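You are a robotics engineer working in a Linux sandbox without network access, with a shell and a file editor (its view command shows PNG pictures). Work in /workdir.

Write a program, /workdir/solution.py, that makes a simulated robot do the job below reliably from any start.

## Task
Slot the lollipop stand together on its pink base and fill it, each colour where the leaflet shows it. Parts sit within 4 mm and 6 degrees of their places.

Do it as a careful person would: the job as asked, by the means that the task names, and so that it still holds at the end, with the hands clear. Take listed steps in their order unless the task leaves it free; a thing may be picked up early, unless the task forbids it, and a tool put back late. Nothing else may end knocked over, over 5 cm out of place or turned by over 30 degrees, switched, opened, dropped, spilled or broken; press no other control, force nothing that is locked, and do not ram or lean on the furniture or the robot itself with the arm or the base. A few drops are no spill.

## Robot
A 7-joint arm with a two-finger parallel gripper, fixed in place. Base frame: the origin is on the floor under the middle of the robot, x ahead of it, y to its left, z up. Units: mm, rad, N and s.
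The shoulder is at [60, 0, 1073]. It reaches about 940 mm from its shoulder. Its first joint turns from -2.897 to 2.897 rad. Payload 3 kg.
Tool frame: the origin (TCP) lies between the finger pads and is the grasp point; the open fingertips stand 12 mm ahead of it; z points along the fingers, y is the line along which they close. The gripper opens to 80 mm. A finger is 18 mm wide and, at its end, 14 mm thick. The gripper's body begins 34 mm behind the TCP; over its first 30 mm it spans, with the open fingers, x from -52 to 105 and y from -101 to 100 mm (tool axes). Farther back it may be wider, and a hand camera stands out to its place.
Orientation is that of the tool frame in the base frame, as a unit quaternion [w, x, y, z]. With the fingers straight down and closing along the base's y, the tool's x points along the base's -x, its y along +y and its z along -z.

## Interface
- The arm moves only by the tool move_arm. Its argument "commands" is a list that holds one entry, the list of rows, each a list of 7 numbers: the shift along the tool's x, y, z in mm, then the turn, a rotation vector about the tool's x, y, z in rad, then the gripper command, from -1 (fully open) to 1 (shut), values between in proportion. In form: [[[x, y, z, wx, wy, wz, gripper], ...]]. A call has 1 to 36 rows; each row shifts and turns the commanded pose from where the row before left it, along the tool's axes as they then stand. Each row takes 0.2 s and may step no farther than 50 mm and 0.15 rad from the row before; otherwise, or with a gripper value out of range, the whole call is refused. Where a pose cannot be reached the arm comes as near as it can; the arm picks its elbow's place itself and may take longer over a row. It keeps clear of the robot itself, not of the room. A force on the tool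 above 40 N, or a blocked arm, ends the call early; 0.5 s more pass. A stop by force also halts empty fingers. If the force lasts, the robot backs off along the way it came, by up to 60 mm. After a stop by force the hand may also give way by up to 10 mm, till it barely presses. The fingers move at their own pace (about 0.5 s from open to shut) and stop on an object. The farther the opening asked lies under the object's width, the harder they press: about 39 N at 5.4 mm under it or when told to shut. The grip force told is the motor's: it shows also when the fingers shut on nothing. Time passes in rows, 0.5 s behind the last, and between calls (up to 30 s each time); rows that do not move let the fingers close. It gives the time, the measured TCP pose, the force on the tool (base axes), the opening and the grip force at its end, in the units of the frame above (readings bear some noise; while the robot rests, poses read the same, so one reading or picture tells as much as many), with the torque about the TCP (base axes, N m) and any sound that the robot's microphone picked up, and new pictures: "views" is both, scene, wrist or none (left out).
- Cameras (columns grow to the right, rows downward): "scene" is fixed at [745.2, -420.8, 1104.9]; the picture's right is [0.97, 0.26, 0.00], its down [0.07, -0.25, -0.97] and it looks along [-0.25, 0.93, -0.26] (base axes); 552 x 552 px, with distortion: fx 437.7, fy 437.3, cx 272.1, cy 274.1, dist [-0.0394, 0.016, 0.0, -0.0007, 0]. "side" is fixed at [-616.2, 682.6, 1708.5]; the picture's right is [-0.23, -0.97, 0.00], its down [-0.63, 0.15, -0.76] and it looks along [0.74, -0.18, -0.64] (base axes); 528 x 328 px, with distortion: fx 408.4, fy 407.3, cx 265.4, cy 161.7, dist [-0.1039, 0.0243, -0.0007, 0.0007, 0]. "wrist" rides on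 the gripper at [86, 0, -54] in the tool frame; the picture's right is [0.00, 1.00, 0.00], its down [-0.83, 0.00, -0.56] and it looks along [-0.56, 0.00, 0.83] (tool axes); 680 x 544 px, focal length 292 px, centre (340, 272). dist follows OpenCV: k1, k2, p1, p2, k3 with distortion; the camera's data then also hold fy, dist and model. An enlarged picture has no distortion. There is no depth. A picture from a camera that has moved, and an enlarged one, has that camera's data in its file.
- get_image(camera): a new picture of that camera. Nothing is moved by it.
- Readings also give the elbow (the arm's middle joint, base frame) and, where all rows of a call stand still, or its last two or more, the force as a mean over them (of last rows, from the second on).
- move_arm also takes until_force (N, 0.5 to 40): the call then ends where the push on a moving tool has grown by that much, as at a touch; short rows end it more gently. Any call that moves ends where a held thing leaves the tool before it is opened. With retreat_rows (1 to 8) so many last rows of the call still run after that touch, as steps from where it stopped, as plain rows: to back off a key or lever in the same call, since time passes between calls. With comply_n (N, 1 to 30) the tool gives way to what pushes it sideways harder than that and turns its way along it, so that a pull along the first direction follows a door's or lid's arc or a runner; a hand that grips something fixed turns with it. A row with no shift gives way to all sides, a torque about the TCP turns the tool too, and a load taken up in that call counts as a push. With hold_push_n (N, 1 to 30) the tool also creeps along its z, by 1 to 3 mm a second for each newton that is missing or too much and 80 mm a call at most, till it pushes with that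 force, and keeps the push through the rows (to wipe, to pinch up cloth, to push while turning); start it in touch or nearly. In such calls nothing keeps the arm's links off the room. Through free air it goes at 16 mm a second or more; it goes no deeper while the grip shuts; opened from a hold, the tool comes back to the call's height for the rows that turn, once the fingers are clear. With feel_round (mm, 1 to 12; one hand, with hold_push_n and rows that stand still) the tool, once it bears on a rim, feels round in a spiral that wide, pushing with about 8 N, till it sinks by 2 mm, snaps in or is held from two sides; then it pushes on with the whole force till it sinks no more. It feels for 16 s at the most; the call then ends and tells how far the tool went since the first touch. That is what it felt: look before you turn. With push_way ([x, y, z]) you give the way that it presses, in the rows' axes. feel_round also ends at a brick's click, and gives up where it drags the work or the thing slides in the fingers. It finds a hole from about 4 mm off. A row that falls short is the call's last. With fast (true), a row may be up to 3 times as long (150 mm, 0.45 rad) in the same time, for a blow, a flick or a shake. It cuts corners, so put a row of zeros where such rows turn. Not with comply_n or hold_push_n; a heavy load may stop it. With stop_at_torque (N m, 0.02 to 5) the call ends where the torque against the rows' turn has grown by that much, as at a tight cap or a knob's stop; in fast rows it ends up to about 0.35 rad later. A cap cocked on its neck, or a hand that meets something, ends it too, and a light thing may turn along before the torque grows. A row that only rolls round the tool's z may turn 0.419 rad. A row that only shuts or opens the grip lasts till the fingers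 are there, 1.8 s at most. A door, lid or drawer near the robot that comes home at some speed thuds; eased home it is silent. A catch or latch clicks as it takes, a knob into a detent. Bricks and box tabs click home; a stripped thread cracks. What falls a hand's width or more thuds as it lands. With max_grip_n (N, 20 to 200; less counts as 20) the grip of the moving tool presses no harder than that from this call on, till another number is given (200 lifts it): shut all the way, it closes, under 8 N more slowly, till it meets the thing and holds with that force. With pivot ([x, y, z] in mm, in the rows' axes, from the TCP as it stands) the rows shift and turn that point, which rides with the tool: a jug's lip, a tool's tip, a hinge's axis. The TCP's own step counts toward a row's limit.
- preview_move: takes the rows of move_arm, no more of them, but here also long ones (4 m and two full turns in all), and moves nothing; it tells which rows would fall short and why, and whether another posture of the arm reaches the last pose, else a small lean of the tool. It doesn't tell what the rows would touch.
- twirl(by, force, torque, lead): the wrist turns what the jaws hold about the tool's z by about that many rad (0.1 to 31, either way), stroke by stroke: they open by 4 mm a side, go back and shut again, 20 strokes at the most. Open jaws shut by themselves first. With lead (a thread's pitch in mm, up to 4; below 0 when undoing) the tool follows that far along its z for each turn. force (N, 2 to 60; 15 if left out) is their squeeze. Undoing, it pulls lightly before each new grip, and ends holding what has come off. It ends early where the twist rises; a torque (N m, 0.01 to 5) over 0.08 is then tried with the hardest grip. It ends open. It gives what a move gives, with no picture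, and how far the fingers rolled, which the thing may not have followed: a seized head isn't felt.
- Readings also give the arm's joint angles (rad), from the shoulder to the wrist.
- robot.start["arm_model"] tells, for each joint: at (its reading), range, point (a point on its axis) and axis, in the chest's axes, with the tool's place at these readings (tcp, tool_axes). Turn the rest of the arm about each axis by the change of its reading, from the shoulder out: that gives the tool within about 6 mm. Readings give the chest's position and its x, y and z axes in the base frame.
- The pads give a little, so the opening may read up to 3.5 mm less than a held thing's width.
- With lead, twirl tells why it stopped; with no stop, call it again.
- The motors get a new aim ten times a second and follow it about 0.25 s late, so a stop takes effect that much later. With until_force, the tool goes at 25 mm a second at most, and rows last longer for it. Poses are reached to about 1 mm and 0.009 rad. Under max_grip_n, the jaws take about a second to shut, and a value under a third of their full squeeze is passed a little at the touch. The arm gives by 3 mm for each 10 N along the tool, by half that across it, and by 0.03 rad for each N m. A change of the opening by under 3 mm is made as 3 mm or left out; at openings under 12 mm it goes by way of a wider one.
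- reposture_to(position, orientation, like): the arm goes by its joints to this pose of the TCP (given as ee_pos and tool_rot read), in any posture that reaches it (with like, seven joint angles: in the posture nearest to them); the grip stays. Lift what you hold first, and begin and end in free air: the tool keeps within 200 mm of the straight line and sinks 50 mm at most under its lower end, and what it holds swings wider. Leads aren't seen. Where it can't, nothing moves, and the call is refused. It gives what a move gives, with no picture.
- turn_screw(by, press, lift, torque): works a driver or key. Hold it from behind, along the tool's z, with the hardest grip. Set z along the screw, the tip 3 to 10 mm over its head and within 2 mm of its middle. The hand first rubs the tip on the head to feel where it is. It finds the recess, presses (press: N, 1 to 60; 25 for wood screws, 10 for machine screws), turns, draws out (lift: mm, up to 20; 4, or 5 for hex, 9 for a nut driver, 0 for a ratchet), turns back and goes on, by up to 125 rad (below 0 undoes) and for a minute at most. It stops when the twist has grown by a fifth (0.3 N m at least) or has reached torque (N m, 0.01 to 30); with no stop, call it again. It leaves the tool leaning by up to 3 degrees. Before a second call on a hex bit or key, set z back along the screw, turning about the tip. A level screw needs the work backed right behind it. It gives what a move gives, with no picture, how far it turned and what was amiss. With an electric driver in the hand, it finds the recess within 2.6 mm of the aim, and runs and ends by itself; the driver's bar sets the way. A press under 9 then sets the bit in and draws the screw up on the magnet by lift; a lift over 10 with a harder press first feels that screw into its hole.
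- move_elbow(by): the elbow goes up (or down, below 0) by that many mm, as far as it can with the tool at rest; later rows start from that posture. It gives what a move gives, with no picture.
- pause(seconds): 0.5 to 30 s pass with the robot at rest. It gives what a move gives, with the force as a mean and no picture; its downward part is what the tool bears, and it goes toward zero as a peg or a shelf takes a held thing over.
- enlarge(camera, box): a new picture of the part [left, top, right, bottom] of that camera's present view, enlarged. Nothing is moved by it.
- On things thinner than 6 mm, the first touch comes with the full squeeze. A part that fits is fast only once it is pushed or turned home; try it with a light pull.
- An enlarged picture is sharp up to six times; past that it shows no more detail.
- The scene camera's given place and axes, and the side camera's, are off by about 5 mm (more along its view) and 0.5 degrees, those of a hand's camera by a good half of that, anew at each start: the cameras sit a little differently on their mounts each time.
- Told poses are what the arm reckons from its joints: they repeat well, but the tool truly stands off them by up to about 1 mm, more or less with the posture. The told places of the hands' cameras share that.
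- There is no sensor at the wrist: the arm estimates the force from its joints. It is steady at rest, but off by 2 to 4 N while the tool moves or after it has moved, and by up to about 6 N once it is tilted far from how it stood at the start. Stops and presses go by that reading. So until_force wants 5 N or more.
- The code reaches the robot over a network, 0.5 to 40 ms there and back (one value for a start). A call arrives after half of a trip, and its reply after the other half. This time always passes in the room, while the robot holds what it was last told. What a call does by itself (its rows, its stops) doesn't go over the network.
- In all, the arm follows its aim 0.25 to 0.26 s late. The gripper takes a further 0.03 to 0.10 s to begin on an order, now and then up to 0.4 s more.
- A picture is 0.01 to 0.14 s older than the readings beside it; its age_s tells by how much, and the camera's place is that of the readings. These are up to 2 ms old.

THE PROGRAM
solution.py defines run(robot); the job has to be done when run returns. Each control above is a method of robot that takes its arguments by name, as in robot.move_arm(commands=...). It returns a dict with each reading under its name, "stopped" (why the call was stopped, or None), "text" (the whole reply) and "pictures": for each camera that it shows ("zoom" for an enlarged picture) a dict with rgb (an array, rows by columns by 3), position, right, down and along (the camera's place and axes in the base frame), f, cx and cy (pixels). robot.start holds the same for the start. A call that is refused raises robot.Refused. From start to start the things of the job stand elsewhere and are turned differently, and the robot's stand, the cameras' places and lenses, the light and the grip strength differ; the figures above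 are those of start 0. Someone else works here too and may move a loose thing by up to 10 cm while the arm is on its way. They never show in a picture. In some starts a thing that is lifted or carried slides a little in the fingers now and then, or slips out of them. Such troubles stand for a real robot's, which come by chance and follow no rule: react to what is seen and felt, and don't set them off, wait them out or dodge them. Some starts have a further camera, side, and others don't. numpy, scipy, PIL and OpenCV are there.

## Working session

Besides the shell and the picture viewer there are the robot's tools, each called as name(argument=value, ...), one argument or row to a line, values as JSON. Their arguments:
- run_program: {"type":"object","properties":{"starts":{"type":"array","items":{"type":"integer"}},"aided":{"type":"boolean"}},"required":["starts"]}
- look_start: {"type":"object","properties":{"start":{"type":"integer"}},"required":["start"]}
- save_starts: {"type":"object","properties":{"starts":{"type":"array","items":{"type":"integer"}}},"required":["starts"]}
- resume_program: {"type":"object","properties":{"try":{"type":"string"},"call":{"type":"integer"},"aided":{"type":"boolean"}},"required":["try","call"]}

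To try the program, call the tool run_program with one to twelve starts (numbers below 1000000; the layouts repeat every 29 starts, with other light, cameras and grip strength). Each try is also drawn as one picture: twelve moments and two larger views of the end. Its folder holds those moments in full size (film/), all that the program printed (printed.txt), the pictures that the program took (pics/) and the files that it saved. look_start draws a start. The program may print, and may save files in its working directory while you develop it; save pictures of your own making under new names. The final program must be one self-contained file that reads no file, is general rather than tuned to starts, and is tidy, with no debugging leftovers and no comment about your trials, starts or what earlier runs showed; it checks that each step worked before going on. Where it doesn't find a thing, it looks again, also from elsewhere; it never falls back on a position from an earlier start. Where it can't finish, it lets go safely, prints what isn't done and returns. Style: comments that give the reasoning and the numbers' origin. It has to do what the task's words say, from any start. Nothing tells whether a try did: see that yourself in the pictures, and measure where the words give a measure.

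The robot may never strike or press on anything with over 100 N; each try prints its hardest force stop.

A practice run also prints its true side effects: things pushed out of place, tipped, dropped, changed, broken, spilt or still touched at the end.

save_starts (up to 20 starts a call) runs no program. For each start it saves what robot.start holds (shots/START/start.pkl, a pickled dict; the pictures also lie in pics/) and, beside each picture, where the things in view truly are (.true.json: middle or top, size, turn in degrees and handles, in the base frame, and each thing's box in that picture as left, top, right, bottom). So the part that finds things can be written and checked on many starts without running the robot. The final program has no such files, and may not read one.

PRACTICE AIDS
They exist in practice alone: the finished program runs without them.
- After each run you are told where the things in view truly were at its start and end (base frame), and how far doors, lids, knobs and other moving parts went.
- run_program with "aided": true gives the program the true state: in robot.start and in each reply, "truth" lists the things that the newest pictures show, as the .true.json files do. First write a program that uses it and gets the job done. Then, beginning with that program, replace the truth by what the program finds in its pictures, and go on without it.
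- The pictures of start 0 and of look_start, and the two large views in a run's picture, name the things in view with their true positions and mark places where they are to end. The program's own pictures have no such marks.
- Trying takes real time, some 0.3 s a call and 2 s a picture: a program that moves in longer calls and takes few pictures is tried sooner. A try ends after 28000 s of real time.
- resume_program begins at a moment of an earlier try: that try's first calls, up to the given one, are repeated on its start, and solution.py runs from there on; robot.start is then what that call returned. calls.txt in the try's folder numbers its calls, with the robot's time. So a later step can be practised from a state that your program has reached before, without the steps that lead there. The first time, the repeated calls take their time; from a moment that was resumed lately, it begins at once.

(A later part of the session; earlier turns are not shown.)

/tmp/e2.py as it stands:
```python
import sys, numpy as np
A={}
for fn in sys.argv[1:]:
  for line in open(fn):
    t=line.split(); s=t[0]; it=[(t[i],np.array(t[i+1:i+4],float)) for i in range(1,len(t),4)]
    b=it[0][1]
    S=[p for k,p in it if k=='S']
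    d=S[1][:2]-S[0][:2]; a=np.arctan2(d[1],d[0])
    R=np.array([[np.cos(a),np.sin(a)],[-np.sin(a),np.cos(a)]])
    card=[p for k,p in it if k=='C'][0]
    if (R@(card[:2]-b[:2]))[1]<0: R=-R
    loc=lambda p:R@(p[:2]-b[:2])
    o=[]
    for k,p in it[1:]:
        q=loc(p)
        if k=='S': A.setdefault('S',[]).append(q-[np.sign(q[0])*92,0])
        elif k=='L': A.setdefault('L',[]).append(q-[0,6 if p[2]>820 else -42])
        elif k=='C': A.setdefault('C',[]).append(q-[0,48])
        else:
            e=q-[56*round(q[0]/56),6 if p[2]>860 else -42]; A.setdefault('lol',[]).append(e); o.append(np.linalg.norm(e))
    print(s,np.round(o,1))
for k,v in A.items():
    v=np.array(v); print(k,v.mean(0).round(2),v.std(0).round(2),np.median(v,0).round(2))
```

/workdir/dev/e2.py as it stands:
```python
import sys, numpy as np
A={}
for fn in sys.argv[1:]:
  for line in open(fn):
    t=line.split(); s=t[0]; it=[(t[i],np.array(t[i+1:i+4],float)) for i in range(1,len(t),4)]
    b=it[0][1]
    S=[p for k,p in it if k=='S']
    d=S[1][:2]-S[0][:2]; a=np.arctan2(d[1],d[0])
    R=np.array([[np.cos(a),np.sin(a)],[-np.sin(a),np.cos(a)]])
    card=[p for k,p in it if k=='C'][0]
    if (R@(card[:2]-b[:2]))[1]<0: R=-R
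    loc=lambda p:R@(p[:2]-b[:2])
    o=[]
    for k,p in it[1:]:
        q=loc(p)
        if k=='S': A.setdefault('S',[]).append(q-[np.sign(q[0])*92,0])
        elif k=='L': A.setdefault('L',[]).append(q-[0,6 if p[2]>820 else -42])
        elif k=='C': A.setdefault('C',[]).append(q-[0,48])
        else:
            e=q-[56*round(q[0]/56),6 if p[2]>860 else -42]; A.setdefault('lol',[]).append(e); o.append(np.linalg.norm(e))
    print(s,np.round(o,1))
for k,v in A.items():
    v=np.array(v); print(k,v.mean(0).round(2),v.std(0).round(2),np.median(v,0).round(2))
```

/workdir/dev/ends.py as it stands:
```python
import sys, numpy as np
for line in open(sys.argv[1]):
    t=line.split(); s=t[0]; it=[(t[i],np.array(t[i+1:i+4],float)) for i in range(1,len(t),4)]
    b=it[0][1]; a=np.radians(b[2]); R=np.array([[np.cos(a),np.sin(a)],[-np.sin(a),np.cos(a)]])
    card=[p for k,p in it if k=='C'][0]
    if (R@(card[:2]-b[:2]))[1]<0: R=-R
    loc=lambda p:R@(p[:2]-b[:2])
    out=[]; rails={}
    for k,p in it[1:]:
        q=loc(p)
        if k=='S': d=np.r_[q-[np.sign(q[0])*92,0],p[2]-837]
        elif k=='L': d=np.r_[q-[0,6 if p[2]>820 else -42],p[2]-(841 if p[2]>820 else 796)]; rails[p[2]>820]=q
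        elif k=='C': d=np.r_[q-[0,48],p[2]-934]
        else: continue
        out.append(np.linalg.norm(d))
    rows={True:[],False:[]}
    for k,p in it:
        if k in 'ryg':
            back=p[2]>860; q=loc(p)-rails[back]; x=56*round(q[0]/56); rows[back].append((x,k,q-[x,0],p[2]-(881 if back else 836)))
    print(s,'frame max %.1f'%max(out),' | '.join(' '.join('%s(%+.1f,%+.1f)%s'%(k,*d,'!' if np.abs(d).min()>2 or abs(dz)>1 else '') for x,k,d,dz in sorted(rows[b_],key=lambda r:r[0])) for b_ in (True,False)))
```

View /workdir/runs/069_start5065/film.png

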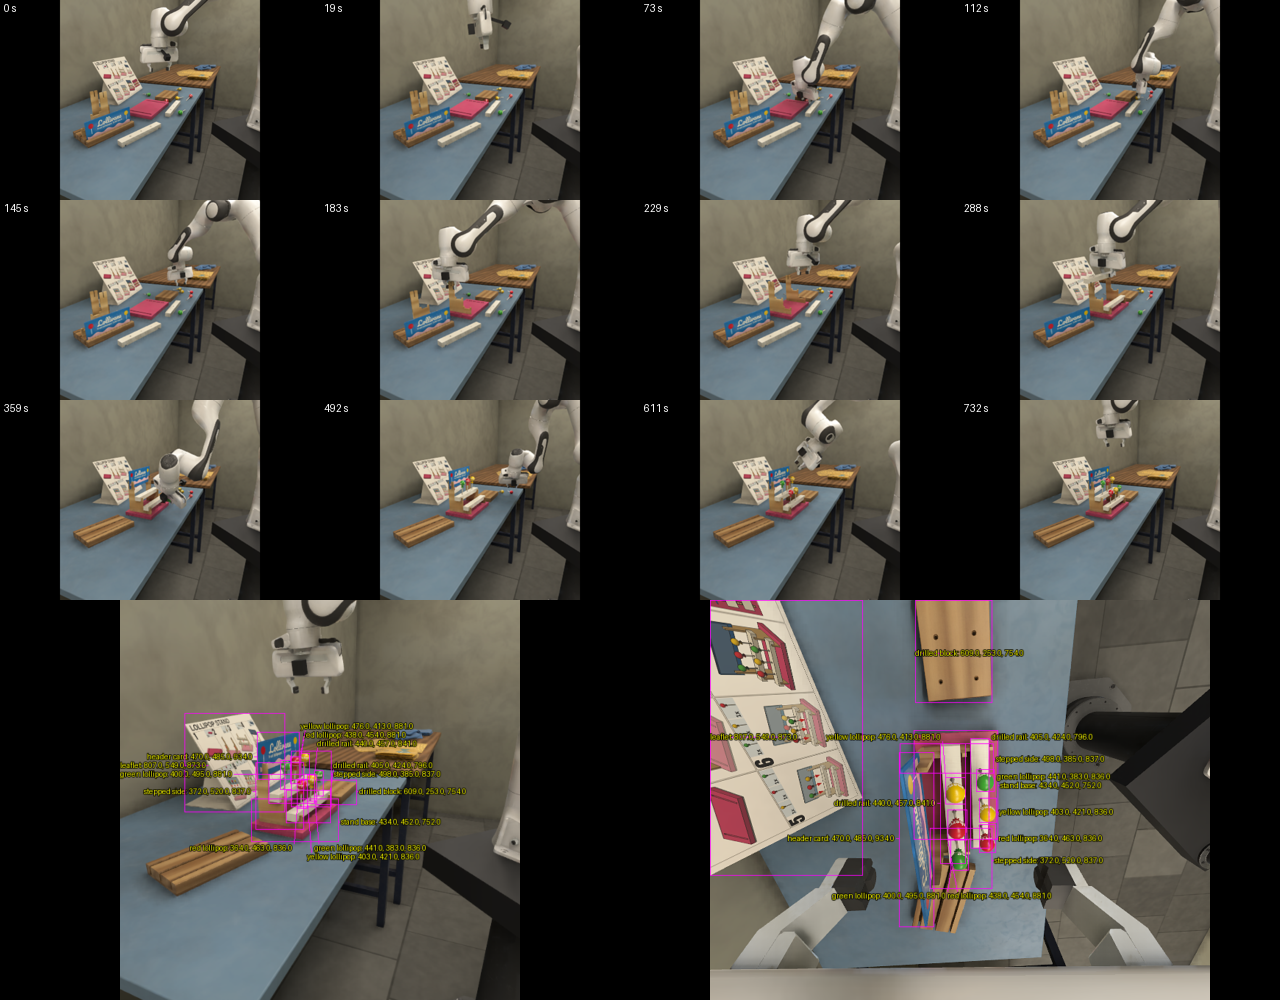

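run_program(
  starts=[5066,5067,5068,5069,5070,5071,5072,5073,5074,5075],
)

```text
start 5066: the program ran to its end; ended at 923 s after 619 calls; force stops 0; side effects: none; picture: runs/070_start5066/film.png
truly, at the start (base frame, mm): stand base middle [548.0, 440.0, 752.0], turned -51.0 degrees; stepped side middle [312.0, 680.0, 833.0], turned -29.0 degrees; stepped side middle [403.0, 680.0, 833.0], turned 151.0 degrees; drilled rail middle [197.0, 620.0, 751.0], turned -52.0 degrees; drilled rail middle [398.0, 377.0, 751.0], turned 139.0 degrees; header card middle [326.0, 622.0, 792.0], turned -29.0 degrees; red lollipop middle [865.0, 147.0, 748.0], turned -44.0 degrees; yellow lollipop middle [782.0, 436.0, 749.0], turned -128.0 degrees; green lollipop middle [830.0, 270.0, 748.0], turned 143.0 degrees; green lollipop middle [522.0, 225.0, 748.0], turned -167.0 degrees; red lollipop middle [691.0, 74.0, 748.0], turned -43.0 degrees; yellow lollipop middle [608.0, 158.0, 748.0], turned -87.0 degrees; panel holder middle [347.0, 660.0, 753.0], turned -29.0 degrees
truly, at the end (base frame, mm): stand base middle [549.0, 440.0, 752.0], turned -51.0 degrees; stepped side middle [491.0, 512.0, 837.0], turned 39.0 degrees; stepped side middle [607.0, 369.0, 837.0], turned 39.0 degrees; drilled rail middle [554.0, 445.0, 841.0], turned -51.0 degrees; drilled rail middle [517.0, 414.0, 796.0], turned 129.0 degrees; header card middle [586.0, 470.0, 934.0], turned -51.0 degrees; red lollipop middle [479.0, 456.0, 836.0], turned 87.0 degrees; yellow lollipop middle [515.0, 412.0, 836.0], turned -99.0 degrees; green lollipop middle [550.0, 368.0, 836.0], turned 178.0 degrees; green lollipop middle [516.0, 487.0, 881.0], turned 96.0 degrees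; red lollipop middle [552.0, 442.0, 881.0], turned 136.0 degrees; yellow lollipop middle [586.0, 400.0, 881.0], turned 117.0 degrees; drilled block middle [714.0, 219.0, 754.0], turned -45.0 degrees
Trying again: the yellow lollipop is not where it was

start 5067: the program ran to its end; ended at 700 s after 501 calls; force stops 0; side effects: none; picture: runs/070_start5067/film.png
truly, at the start (base frame, mm): stand base middle [518.0, 457.0, 752.0], turned -31.0 degrees; stepped side middle [324.0, 719.0, 833.0], turned -63.0 degrees; stepped side middle [400.0, 669.0, 833.0], turned 117.0 degrees; drilled rail middle [220.0, 510.0, 751.0], turned -51.0 degrees; drilled rail middle [466.0, 285.0, 751.0], turned -52.0 degrees; header card middle [304.0, 664.0, 792.0], turned -63.0 degrees; red lollipop middle [746.0, 398.0, 748.0], turned 66.0 degrees; yellow lollipop middle [832.0, 305.0, 748.0], turned 31.0 degrees; green lollipop middle [755.0, 311.0, 748.0], turned 37.0 degrees; green lollipop middle [623.0, 182.0, 748.0], turned 32.0 degrees; red lollipop middle [699.0, 100.0, 748.0], turned 114.0 degrees; yellow lollipop middle [539.0, 130.0, 745.0], turned 120.0 degrees
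truly, at the end (base frame, mm): stand base middle [518.0, 457.0, 752.0], turned -31.0 degrees; stepped side middle [439.0, 504.0, 837.0], turned 59.0 degrees; stepped side middle [598.0, 411.0, 837.0], turned 59.0 degrees; drilled rail middle [522.0, 463.0, 841.0], turned 149.0 degrees; drilled rail middle [497.0, 422.0, 796.0], turned 149.0 degrees; header card middle [544.0, 499.0, 934.0], turned 149.0 degrees; red lollipop middle [520.0, 461.0, 881.0], turned 154.0 degrees; yellow lollipop middle [496.0, 419.0, 836.0], turned 134.0 degrees; green lollipop middle [544.0, 391.0, 836.0], turned 175.0 degrees; green lollipop middle [472.0, 489.0, 881.0], turned 141.0 degrees; red lollipop middle [447.0, 448.0, 836.0], turned 145.0 degrees; yellow lollipop middle [567.0, 433.0, 881.0], turned 168.0 degrees; drilled block middle [679.0, 255.0, 754.0], turned -45.0 degrees; leaflet middle [848.0, 549.0, 873.0], turned -55.0 degrees

start 5068: the program ran to its end; ended at 999 s after 636 calls; force stops 0; side effects: none; picture: runs/070_start5068/film.png
truly, at the start (base frame, mm): stand base middle [470.0, 387.0, 752.0], turned -43.0 degrees; stepped side middle [292.0, 638.0, 833.0], turned -49.0 degrees; stepped side middle [378.0, 607.0, 833.0], turned 131.0 degrees; drilled rail middle [176.0, 516.0, 751.0], turned 119.0 degrees; drilled rail middle [338.0, 276.0, 751.0], turned 147.0 degrees; header card middle [286.0, 579.0, 792.0], turned -49.0 degrees; red lollipop middle [735.0, 88.0, 748.0], turned -30.0 degrees; yellow lollipop middle [610.0, 52.0, 748.0], turned 91.0 degrees; green lollipop middle [477.0, 163.0, 748.0], turned -28.0 degrees; green lollipop middle [701.0, 129.0, 748.0], turned -33.0 degrees; red lollipop middle [740.0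, 193.0, 749.0], turned 135.0 degrees; yellow lollipop middle [662.0, 286.0, 748.0], turned -122.0 degrees; drilled block middle [608.0, 184.0, 754.0], turned -45.0 degrees
truly, at the end (base frame, mm): stand base middle [470.0, 387.0, 752.0], turned -43.0 degrees; stepped side middle [403.0, 449.0, 837.0], turned 47.0 degrees; stepped side middle [538.0, 324.0, 837.0], turned 47.0 degrees; drilled rail middle [475.0, 391.0, 841.0], turned 137.0 degrees; drilled rail middle [442.0, 356.0, 796.0], turned -43.0 degrees; header card middle [503.0, 422.0, 934.0], turned 137.0 degrees; red lollipop middle [401.0, 391.0, 836.0], turned 100.0 degrees; yellow lollipop middle [440.0, 353.0, 836.0], turned 121.0 degrees; green lollipop middle [432.0, 427.0, 881.0], turned 115.0 degrees; green lollipop middle [480.0, 316.0, 836.0], turned 151.0 degrees; red lollipop middle [472.0, 390.0, 881.0], turned 143.0 degrees; yellow lollipop middle [514.0, 351.0, 881.0], turned 134.0 degrees; drilled block middle [607.0, 186.0, 754.0], turned -45.0 degrees; leaflet middle [852.0, 386.0, 873.0], turned -54.0 degrees
Trying again: the green lollipop had to be pushed into the open

start 5069: the program ran to its end; ended at 750 s after 551 calls; force stops 0; side effects: none; picture: runs/070_start5069/film.png
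truly, at the start (base frame, mm): stand base middle [466.0, 507.0, 752.0], turned 135.0 degrees; stepped side middle [245.0, 720.0, 833.0], turned -72.0 degrees; stepped side middle [311.0, 657.0, 833.0], turned 108.0 degrees; drilled rail middle [153.0, 557.0, 751.0], turned -37.0 degrees; drilled rail middle [408.0, 265.0, 751.0], turned 133.0 degrees; header card middle [215.0, 668.0, 792.0], turned -72.0 degrees; red lollipop middle [701.0, 330.0, 748.0], turned -92.0 degrees; yellow lollipop middle [679.0, 156.0, 748.0], turned 118.0 degrees; green lollipop middle [740.0, 292.0, 748.0], turned -98.0 degrees; green lollipop middle [790.0, 187.0, 748.0], turned 176.0 degrees; red lollipop middle [661.0, 87.0, 748.0], turned -73.0 degrees; yellow lollipop middle [667.0, 244.0, 793.0], turned -45.0 degrees; drilled block middle [601.0, 267.0, 754.0], turned -45.0 degrees
truly, at the end (base frame, mm): stand base middle [466.0, 508.0, 752.0], turned 135.0 degrees; stepped side middle [401.0, 573.0, 837.0], turned 45.0 degrees; stepped side middle [531.0, 442.0, 837.0], turned 45.0 degrees; drilled rail middle [470.0, 512.0, 841.0], turned 134.0 degrees; drilled rail middle [437.0, 479.0, 796.0], turned 135.0 degrees; header card middle [500.0, 542.0, 934.0], turned -45.0 degrees; red lollipop middle [395.0, 516.0, 836.0], turned 105.0 degrees; yellow lollipop middle [435.0, 476.0, 836.0], turned 178.0 degrees; green lollipop middle [475.0, 436.0, 836.0], turned 144.0 degrees; green lollipop middle [429.0, 550.0, 881.0], turned 107.0 degrees; red lollipop middle [469.0, 509.0, 881.0], turned 137.0 degrees; yellow lollipop middle [508.0, 469.0, 881.0], turned -15.0 degrees; drilled block middle [601.0, 267.0, 754.0], turned -45.0 degrees; leaflet middle [821.0, 466.0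, 873.0], turned -53.0 degrees

start 5070: the program ran to its end; ended at 701 s after 493 calls; force stops 0; side effects: none; picture: runs/070_start5070/film.png
truly, at the start (base frame, mm): stand base middle [485.0, 342.0, 752.0], turned -47.0 degrees; stepped side middle [235.0, 619.0, 833.0], turned -46.0 degrees; stepped side middle [322.0, 591.0, 833.0], turned 134.0 degrees; drilled rail middle [159.0, 472.0, 751.0], turned -79.0 degrees; drilled rail middle [393.0, 254.0, 751.0], turned -51.0 degrees; header card middle [231.0, 560.0, 792.0], turned -46.0 degrees; red lollipop middle [505.0, 85.0, 748.0], turned -67.0 degrees; yellow lollipop middle [518.0, 121.0, 748.0], turned 125.0 degrees; green lollipop middle [726.0, 1.0, 748.0], turned -168.0 degrees; green lollipop middle [690.0, 311.0, 748.0], turned 58.0 degrees; red lollipop middle [570.0, 56.0, 748.0], turned 75.0 degrees; yellow lollipop middle [401.0, 121.0, 745.0], turned 92.0 degrees; drilled block middle [643.0, 149.0, 754.0], turned -45.0 degrees
truly, at the end (base frame, mm): stand base middle [485.0, 342.0, 752.0], turned -47.0 degrees; stepped side middle [424.0, 410.0, 837.0], turned 42.0 degrees; stepped side middle [548.0, 275.0, 837.0], turned 43.0 degrees; drilled rail middle [490.0, 347.0, 841.0], turned -47.0 degrees; drilled rail middle [455.0, 314.0, 796.0], turned -47.0 degrees; header card middle [521.0, 375.0, 934.0], turned -47.0 degrees; red lollipop middle [489.0, 344.0, 881.0], turned 142.0 degrees; yellow lollipop middle [453.0, 312.0, 836.0], turned 111.0 degrees; green lollipop middle [491.0, 271.0, 836.0], turned 150.0 degrees; green lollipop middle [450.0, 386.0, 881.0], turned 88.0 degrees; red lollipop middle [416.0, 353.0, 836.0], turned 72.0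 degrees; yellow lollipop middle [526.0, 304.0, 881.0], turned 139.0 degrees; drilled block middle [643.0, 149.0, 754.0], turned -45.0 degrees; leaflet middle [824.0, 450.0, 873.0], turned -32.0 degrees

start 5071: the program ran to its end; ended at 914 s after 601 calls; force stops 0; side effects: none; picture: runs/070_start5071/film.png
truly, at the start (base frame, mm): stand base middle [454.0, 433.0, 752.0], turned -46.0 degrees; stepped side middle [296.0, 722.0, 833.0], turned -47.0 degrees; stepped side middle [382.0, 694.0, 833.0], turned 133.0 degrees; drilled rail middle [197.0, 622.0, 751.0], turned -29.0 degrees; drilled rail middle [463.0, 188.0, 751.0], turned -52.0 degrees; header card middle [291.0, 662.0, 792.0], turned -47.0 degrees; red lollipop middle [654.0, 52.0, 748.0], turned 73.0 degrees; yellow lollipop middle [519.0, 259.0, 748.0], turned 163.0 degrees; green lollipop middle [195.0, 433.0, 748.0], turned 72.0 degrees; green lollipop middle [592.0, 506.0, 748.0], turned -129.0 degrees; red lollipop middle [670.0, 423.0, 748.0], turned 73.0 degrees; yellow lollipop middle [802.0, 266.0, 748.0], turned -61.0 degrees; drilled block middle [643.0, 219.0, 754.0], turned -45.0 degrees
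truly, at the end (base frame, mm): stand base middle [454.0, 433.0, 752.0], turned -46.0 degrees; stepped side middle [391.0, 499.0, 837.0], turned 44.0 degrees; stepped side middle [518.0, 367.0, 837.0], turned 44.0 degrees; drilled rail middle [460.0, 438.0, 841.0], turned 134.0 degrees; drilled rail middle [425.0, 405.0, 796.0], turned -46.0 degrees; header card middle [489.0, 466.0, 934.0], turned -46.0 degrees; red lollipop middle [384.0, 443.0, 836.0], turned 108.0 degrees; yellow lollipop middle [496.0, 396.0, 881.0], turned 134.0 degrees; green lollipop middle [419.0, 475.0, 881.0], turned 133.0 degrees; green lollipop middle [460.0, 363.0, 836.0], turned 177.0 degrees; red lollipop middle [457.0, 436.0, 881.0], turned 137.0 degrees; yellow lollipop middle [422.0, 402.0, 836.0], turned 77.0 degrees; drilled block middle [643.0, 219.0, 754.0], turned -45.0 degrees

start 5072: the program ran to its end; ended at 631 s after 462 calls; force stops 0; side effects: none; picture: runs/070_start5072/film.png
truly, at the start (base frame, mm): stand base middle [443.0, 523.0, 752.0], turned -147.0 degrees; stepped side middle [241.0, 735.0, 833.0], turned -65.0 degrees; stepped side middle [314.0, 681.0, 833.0], turned 115.0 degrees; drilled rail middle [114.0, 568.0, 751.0], turned 119.0 degrees; drilled rail middle [321.0, 388.0, 751.0], turned -47.0 degrees; header card middle [218.0, 681.0, 792.0], turned -65.0 degrees; red lollipop middle [454.0, 174.0, 748.0], turned -10.0 degrees; yellow lollipop middle [325.0, 278.0, 749.0], turned -37.0 degrees; green lollipop middle [544.0, 55.0, 748.0], turned 165.0 degrees; green lollipop middle [567.0, 436.0, 748.0], turned -42.0 degrees; red lollipop middle [694.0, 317.0, 748.0], turned 13.0 degrees; yellow lollipop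 middle [733.0, 143.0, 748.0], turned -163.0 degrees; drilled block middle [573.0, 219.0, 754.0], turned -45.0 degrees
truly, at the end (base frame, mm): stand base middle [443.0, 523.0, 752.0], turned -147.0 degrees; stepped side middle [366.0, 474.0, 837.0], turned 123.0 degrees; stepped side middle [520.0, 575.0, 837.0], turned 123.0 degrees; drilled rail middle [465.0, 489.0, 796.0], turned 33.0 degrees; drilled rail middle [439.0, 530.0, 841.0], turned -147.0 degrees; header card middle [417.0, 565.0, 934.0], turned -147.0 degrees; red lollipop middle [442.0, 528.0, 881.0], turned 176.0 degrees; yellow lollipop middle [488.0, 558.0, 881.0], turned -70.0 degrees; green lollipop middle [513.0, 517.0, 836.0], turned -148.0 degrees; green lollipop middle [395.0, 497.0, 881.0], turned 177.0 degrees; red lollipop middle [420.0, 456.0, 836.0], turned -175.0 degrees; yellow lollipop middle [467.0, 487.0, 836.0], turned -173.0 degrees; leaflet middle [821.0, 428.0, 873.0], turned -40.0 degrees; drilled block middle [573.0, 219.0, 754.0], turned -45.0 degrees

start 5073: the program ran to its end; ended at 751 s after 543 calls; force stops 0; side effects: none; picture: runs/070_start5073/film.png
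truly, at the start (base frame, mm): stand base middle [528.0, 554.0, 752.0], turned -128.0 degrees; stepped side middle [294.0, 715.0, 833.0], turned -43.0 degrees; stepped side middle [383.0, 692.0, 833.0], turned 137.0 degrees; drilled rail middle [226.0, 511.0, 751.0], turned 147.0 degrees; drilled rail middle [461.0, 289.0, 751.0], turned 132.0 degrees; header card middle [293.0, 656.0, 792.0], turned -43.0 degrees; red lollipop middle [584.0, 167.0, 749.0], turned 109.0 degrees; yellow lollipop middle [659.0, 393.0, 748.0], turned 149.0 degrees; green lollipop middle [627.0, 451.0, 748.0], turned -176.0 degrees; green lollipop middle [812.0, 147.0, 748.0], turned -140.0 degrees; red lollipop middle [561.0, 400.0, 748.0], turned 136.0 degrees; yellow lollipop middle [662.0, 158.0, 748.0], turned -170.0 degrees; drilled block middle [679.0, 255.0, 754.0], turned -45.0 degrees
truly, at the end (base frame, mm): stand base middle [528.0, 554.0, 752.0], turned -128.0 degrees; stepped side middle [472.0, 482.0, 837.0], turned 142.0 degrees; stepped side middle [584.0, 628.0, 837.0], turned 142.0 degrees; drilled rail middle [523.0, 559.0, 841.0], turned 52.0 degrees; drilled rail middle [561.0, 530.0, 796.0], turned -128.0 degrees; header card middle [490.0, 584.0, 934.0], turned -128.0 degrees; red lollipop middle [529.0, 483.0, 836.0], turned -49.0 degrees; yellow lollipop middle [563.0, 528.0, 836.0], turned -165.0 degrees; green lollipop middle [491.0, 513.0, 881.0], turned -168.0 degrees; green lollipop middle [598.0, 573.0, 836.0], turned -162.0 degrees; red lollipop middle [525.0, 557.0, 881.0], turned -128.0 degrees; yellow lollipop middle [560.0, 603.0, 881.0], turned -9.0 degrees; drilled block middle [679.0, 255.0, 754.0], turned -45.0 degrees
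Trying again: the red lollipop is not where it was

start 5074: the program ran to its end; ended at 910 s after 596 calls; force stops 0; side effects: none; picture: runs/070_start5074/film.png
truly, at the start (base frame, mm): stand base middle [524.0, 568.0, 752.0], turned -137.0 degrees; stepped side middle [323.0, 743.0, 833.0], turned -22.0 degrees; stepped side middle [414.0, 753.0, 833.0], turned 158.0 degrees; drilled rail middle [223.0, 633.0, 751.0], turned 126.0 degrees; drilled rail middle [352.0, 371.0, 751.0], turned -45.0 degrees; header card middle [344.0, 687.0, 792.0], turned -22.0 degrees; red lollipop middle [666.0, 141.0, 748.0], turned 109.0 degrees; yellow lollipop middle [545.0, 399.0, 748.0], turned -62.0 degrees; green lollipop middle [537.0, 279.0, 748.0], turned 4.0 degrees; green lollipop middle [772.0, 235.0, 748.0], turned -39.0 degrees; red lollipop middle [498.0, 259.0, 748.0], turned -65.0 degrees; yellow lollipop middle [556.0, 236.0, 748.0], turned -61.0 degrees; drilled block middle [643.0, 290.0, 754.0], turned -45.0 degrees
truly, at the end (base frame, mm): stand base middle [524.0, 568.0, 752.0], turned -137.0 degrees; stepped side middle [457.0, 505.0, 837.0], turned 133.0 degrees; stepped side middle [591.0, 632.0, 837.0], turned 134.0 degrees; drilled rail middle [519.0, 573.0, 841.0], turned 43.0 degrees; drilled rail middle [553.0, 539.0, 796.0], turned -137.0 degrees; header card middle [491.0, 604.0, 934.0], turned 43.0 degrees; red lollipop middle [522.0, 571.0, 881.0], turned -151.0 degrees; yellow lollipop middle [555.0, 536.0, 836.0], turned 154.0 degrees; green lollipop middle [595.0, 574.0, 836.0], turned -148.0 degrees; green lollipop middle [482.0, 533.0, 881.0], turned 174.0 degrees; red lollipop middle [514.0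, 497.0, 836.0], turned -156.0 degrees; yellow lollipop middle [562.0, 610.0, 881.0], turned 130.0 degrees; leaflet middle [864.0, 406.0, 873.0], turned -36.0 degrees; drilled block middle [643.0, 290.0, 754.0], turned -45.0 degrees
Trying again: the card has slid in the fingers
Trying again: the yellow lollipop has slipped out

start 5075: the program ran to its end; ended at 706 s after 488 calls; force stops 0; side effects: none; picture: runs/070_start5075/film.png
truly, at the start (base frame, mm): stand base middle [501.0, 665.0, 752.0], turned -142.0 degrees; stepped side middle [229.0, 790.0, 833.0], turned -31.0 degrees; stepped side middle [320.0, 787.0, 833.0], turned 149.0 degrees; drilled rail middle [182.0, 617.0, 751.0], turned -21.0 degrees; drilled rail middle [372.0, 390.0, 751.0], turned 115.0 degrees; header card middle [240.0, 732.0, 792.0], turned -31.0 degrees; red lollipop middle [503.0, 303.0, 748.0], turned -5.0 degrees; yellow lollipop middle [704.0, 412.0, 748.0], turned -129.0 degrees; green lollipop middle [438.0, 458.0, 748.0], turned -178.0 degrees; green lollipop middle [580.0, 201.0, 748.0], turned -98.0 degrees; red lollipop middle [597.0, 572.0, 748.0], turned 46.0 degrees; yellow lollipop middle [527.0, 427.0, 748.0], turned 100.0 degrees; drilled block middle [608.0, 325.0, 754.0], turned -45.0 degrees
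truly, at the end (base frame, mm): stand base middle [501.0, 665.0, 752.0], turned -142.0 degrees; stepped side middle [428.0, 608.0, 837.0], turned 129.0 degrees; stepped side middle [573.0, 723.0, 837.0], turned 129.0 degrees; drilled rail middle [497.0, 671.0, 841.0], turned -142.0 degrees; drilled rail middle [527.0, 633.0, 796.0], turned 39.0 degrees; header card middle [471.0, 703.0, 934.0], turned 38.0 degrees; red lollipop middle [499.0, 668.0, 881.0], turned 176.0 degrees; yellow lollipop middle [528.0, 630.0, 836.0], turned -179.0 degrees; green lollipop middle [455.0, 634.0, 881.0], turned 175.0 degrees; green lollipop middle [572.0, 665.0, 836.0], turned -176.0 degrees; red lollipop middle [484.0, 595.0, 836.0], turned 177.0 degrees; yellow lollipop middle [543.0, 703.0, 881.0], turned -156.0 degrees; drilled block middle [608.0, 325.0, 754.0], turned -45.0 degrees; leaflet middle [874.0, 514.0, 873.0], turned -51.0 degrees
```

```bash
cd /workdir && cat > ends/070.txt <<'E'
5066 B 549 440 -51 S 491 512 837 S 607 369 837 L 554 445 841 L 517 414 796 C 586 470 934 r 479 456 836 y 515 412 836 g 550 368 836 g 516 487 881 r 552 442 881 y 586 400 881
5067 B 518 457 -31 S 439 504 837 S 598 411 837 L 522 463 841 L 497 422 796 C 544 499 934 r 520 461 881 y 496 419 836 g 544 391 836 g 472 489 881 r 447 448 836 y 567 433 881
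5068 B 470 387 -43 S 403 449 837 S 538 324 837 L 475 391 841 L 442 356 796 C 503 422 934 r 401 391 836 y 440 353 836 g 432 427 881 g 480 316 836 r 472 390 881 y 514 351 881
5069 B 466 508 135 S 401 573 837 S 531 442 837 L 470 512 841 L 437 479 796 C 500 542 934 r 395 516 836 y 435 476 836 g 475 436 836 g 429 550 881 r 469 509 881 y 508 469 881
5070 B 485 342 -47 S 424 410 837 S 548 275 837 L 490 347 841 L 455 314 796 C 521 375 934 r 489 344 881 y 453 312 836 g 491 271 836 g 450 386 881 r 416 353 836 y 526 304 881
5071 B 454 433 -46 S 391 499 837 S 518 367 837 L 460 438 841 L 425 405 796 C 489 466 934 r 384 443 836 y 496 396 881 g 419 475 881 g 460 363 836 r 457 436 881 y 422 402 836
5072 B 443 523 -147 S 366 474 837 S 520 575 837 L 465 489 796 L 439 530 841 C 417 565 934 r 442 528 881 y 488 558 881 g 513 517 836 g 395 497 881 r 420 456 836 y 467 487 836
5073 B 528 554 -128 S 472 482 837 S 584 628 837 L 523 559 841 L 561 530 796 C 490 584 934 r 529 483 836 y 563 528 836 g 491 513 881 g 598 573 836 r 525 557 881 y 560 603 881
5074 B 524 568 -137 S 457 505 837 S 591 632 837 L 519 573 841 L 553 539 796 C 491 604 934 r 522 571 881 y 555 536 836 g 595 574 836 g 482 533 881 r 514 497 836 y 562 610 881
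5075 B 501 665 -142 S 428 608 837 S 573 723 837 L 497 671 841 L 527 633 796 C 471 703 934 r 499 668 881 y 528 630 836 g 455 634 881 g 572 665 836 r 484 595 836 y 543 703 881
E
python3 dev/ends.py ends/070.txt; python3 dev/e2.py ends/070.txt; OMP_NUM_THREADS=1 python3 dev/tilts.py 070
```

```text
5066 frame max 1.3 g(-0.6,-3.1) r(+1.1,-3.4) y(-0.9,-3.5) | r(-0.6,-3.1) y(+0.3,-2.8) g(+0.5,-3.3)
5067 frame max 1.8 g(-0.2,-3.5) r(-0.7,-2.7) y(-2.0,-2.5) | r(-0.2,-3.5) y(+0.7,-3.1) g(+0.3,-2.4)
5068 frame max 1.0 g(-0.0,-3.0) r(-1.5,-2.8) y(-0.2,-2.7) | r(+2.1,-2.4)! y(+0.6,-3.6) g(-0.9,-3.3)
5069 frame max 1.0 g(+0.1,-2.1) r(+1.4,-2.8) y(+1.3,-3.5) | r(+0.1,-3.5) y(+0.7,-3.5) g(+1.3,-3.5)
5070 frame max 1.9 g(+0.2,-2.7) r(+1.5,-2.8) y(+0.0,-3.0) | r(+0.9,-1.9) y(+0.1,-2.8) g(+0.0,-3.0)
5071 frame max 1.9 g(+0.9,-3.8) r(-0.6,-3.5) y(-0.8,-3.3) | r(+0.2,-3.1) y(+0.1,-4.2) g(-1.5,-4.0)
5072 frame max 2.1 g(+1.1,-3.7) r(+1.4,-3.3) y(+0.3,-3.2) | r(+0.3,-3.2) y(+0.6,-2.8) g(-0.5,-2.7)
5073 frame max 1.9 g(+0.1,-3.1) r(-0.3,-2.8) y(+1.5,-2.1) | r(-0.7,-3.7) y(-0.3,-2.8) g(+0.7,-2.7)
5074 frame max 1.8 g(+1.7,-4.0) r(+0.8,-3.5) y(+0.7,-2.3) | r(-1.2,-4.1) y(-0.6,-3.6) g(-1.4,-3.0)
5075 frame max 1.4 g(+0.1,-3.3) r(-0.3,-3.6) y(-0.1,-3.1) | r(-1.3,-3.5) y(-1.1,-3.0) g(-0.8,-2.5)
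5066 [2.3 2.1 2.6 2.4 2.4 3. ]
5067 [1.6 1.9 1.9 1.6 1.8 2.5]
5068 [3.3 3.5 2.6 3.3 2.5 2.6]
5069 [2.8 2.7 2.7 2.7 3.5 3.9]
5070 [2.1 1.9 1.6 2.  1.8 1.5]
5071 [1.5 1.4 2.6 2.6 1.8 2.6]
5072 [2.3 1.6 1.6 2.1 1.4 1.3]
5073 [2.  1.7 1.9 2.6 1.9 2.8]
5074 [2.5 2.6 2.5 2.9 2.7 1.7]
5075 [2.4 2.3 1.8 2.2 2.4 2.4]
S [0.34 0.5 ] [0.46 0.45] [0.54 0.49]
L [0.29 1.04] [0.5  0.53] [0.38 1.05]
C [0.49 0.52] [0.49 0.55] [0.46 0.41]
lol [ 0.35 -2.08] [0.9  0.54] [ 0.33 -2.02]
5066  yb(-1.5,-5.8) gb(-1.5,-4.9) rb(+0.9,-4.8) gf(+0.1,-5.7) rf(+0.3,-6.9) yf(+1.0,-6.4)
5067  yb(-2.4,-5.8) rb(-1.0,-5.4) gb(-0.7,-5.7) gf(+0.2,-5.6) yf(+0.4,-6.6) rf(-1.9,-5.8)
5068  yb(+0.6,-5.1) rb(-2.2,-5.0) gb(-0.0,-5.1) gf(-1.4,-6.4) yf(+0.4,-6.8) rf(+2.3,-3.8)
5069  gb(-0.3,-5.2) rb(+1.4,-5.3) yb(+2.4,-6.0) rf(-0.9,-5.6) yf(+1.2,-6.4) gf(+1.9,-5.5)
5070  yb(-0.6,-5.1) rb(+1.2,-4.8) gb(-1.4,-5.4) gf(+1.3,-5.4) yf(-0.2,-6.1) rf(+0.8,-4.9)
5071  yb(-1.0,-5.4) gb(+1.3,-5.3) rb(-0.4,-5.0) gf(-1.4,-6.1) rf(+0.1,-4.3) yf(+0.0,-5.9)
5072  yb(-0.6,-6.3) rb(+0.4,-4.9) gb(+1.1,-5.6) gf(-1.2,-5.4) yf(-1.0,-5.5) rf(-0.4,-4.4)
5073  yb(+1.7,-5.7) rb(-1.4,-5.4) gb(+0.6,-5.9) gf(+0.4,-4.8) yf(-1.0,-5.5) rf(-1.2,-5.3)
5074  yb(+0.4,-6.0) rb(-0.4,-6.3) gb(+0.7,-6.4) gf(-1.8,-6.0) yf(-0.7,-6.3) rf(-2.2,-5.1)
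5075  yb(+1.5,-6.4) rb(+0.3,-6.0) gb(+1.0,-6.0) gf(-1.7,-5.5) yf(-1.4,-5.5) rf(-1.3,-5.3)
```

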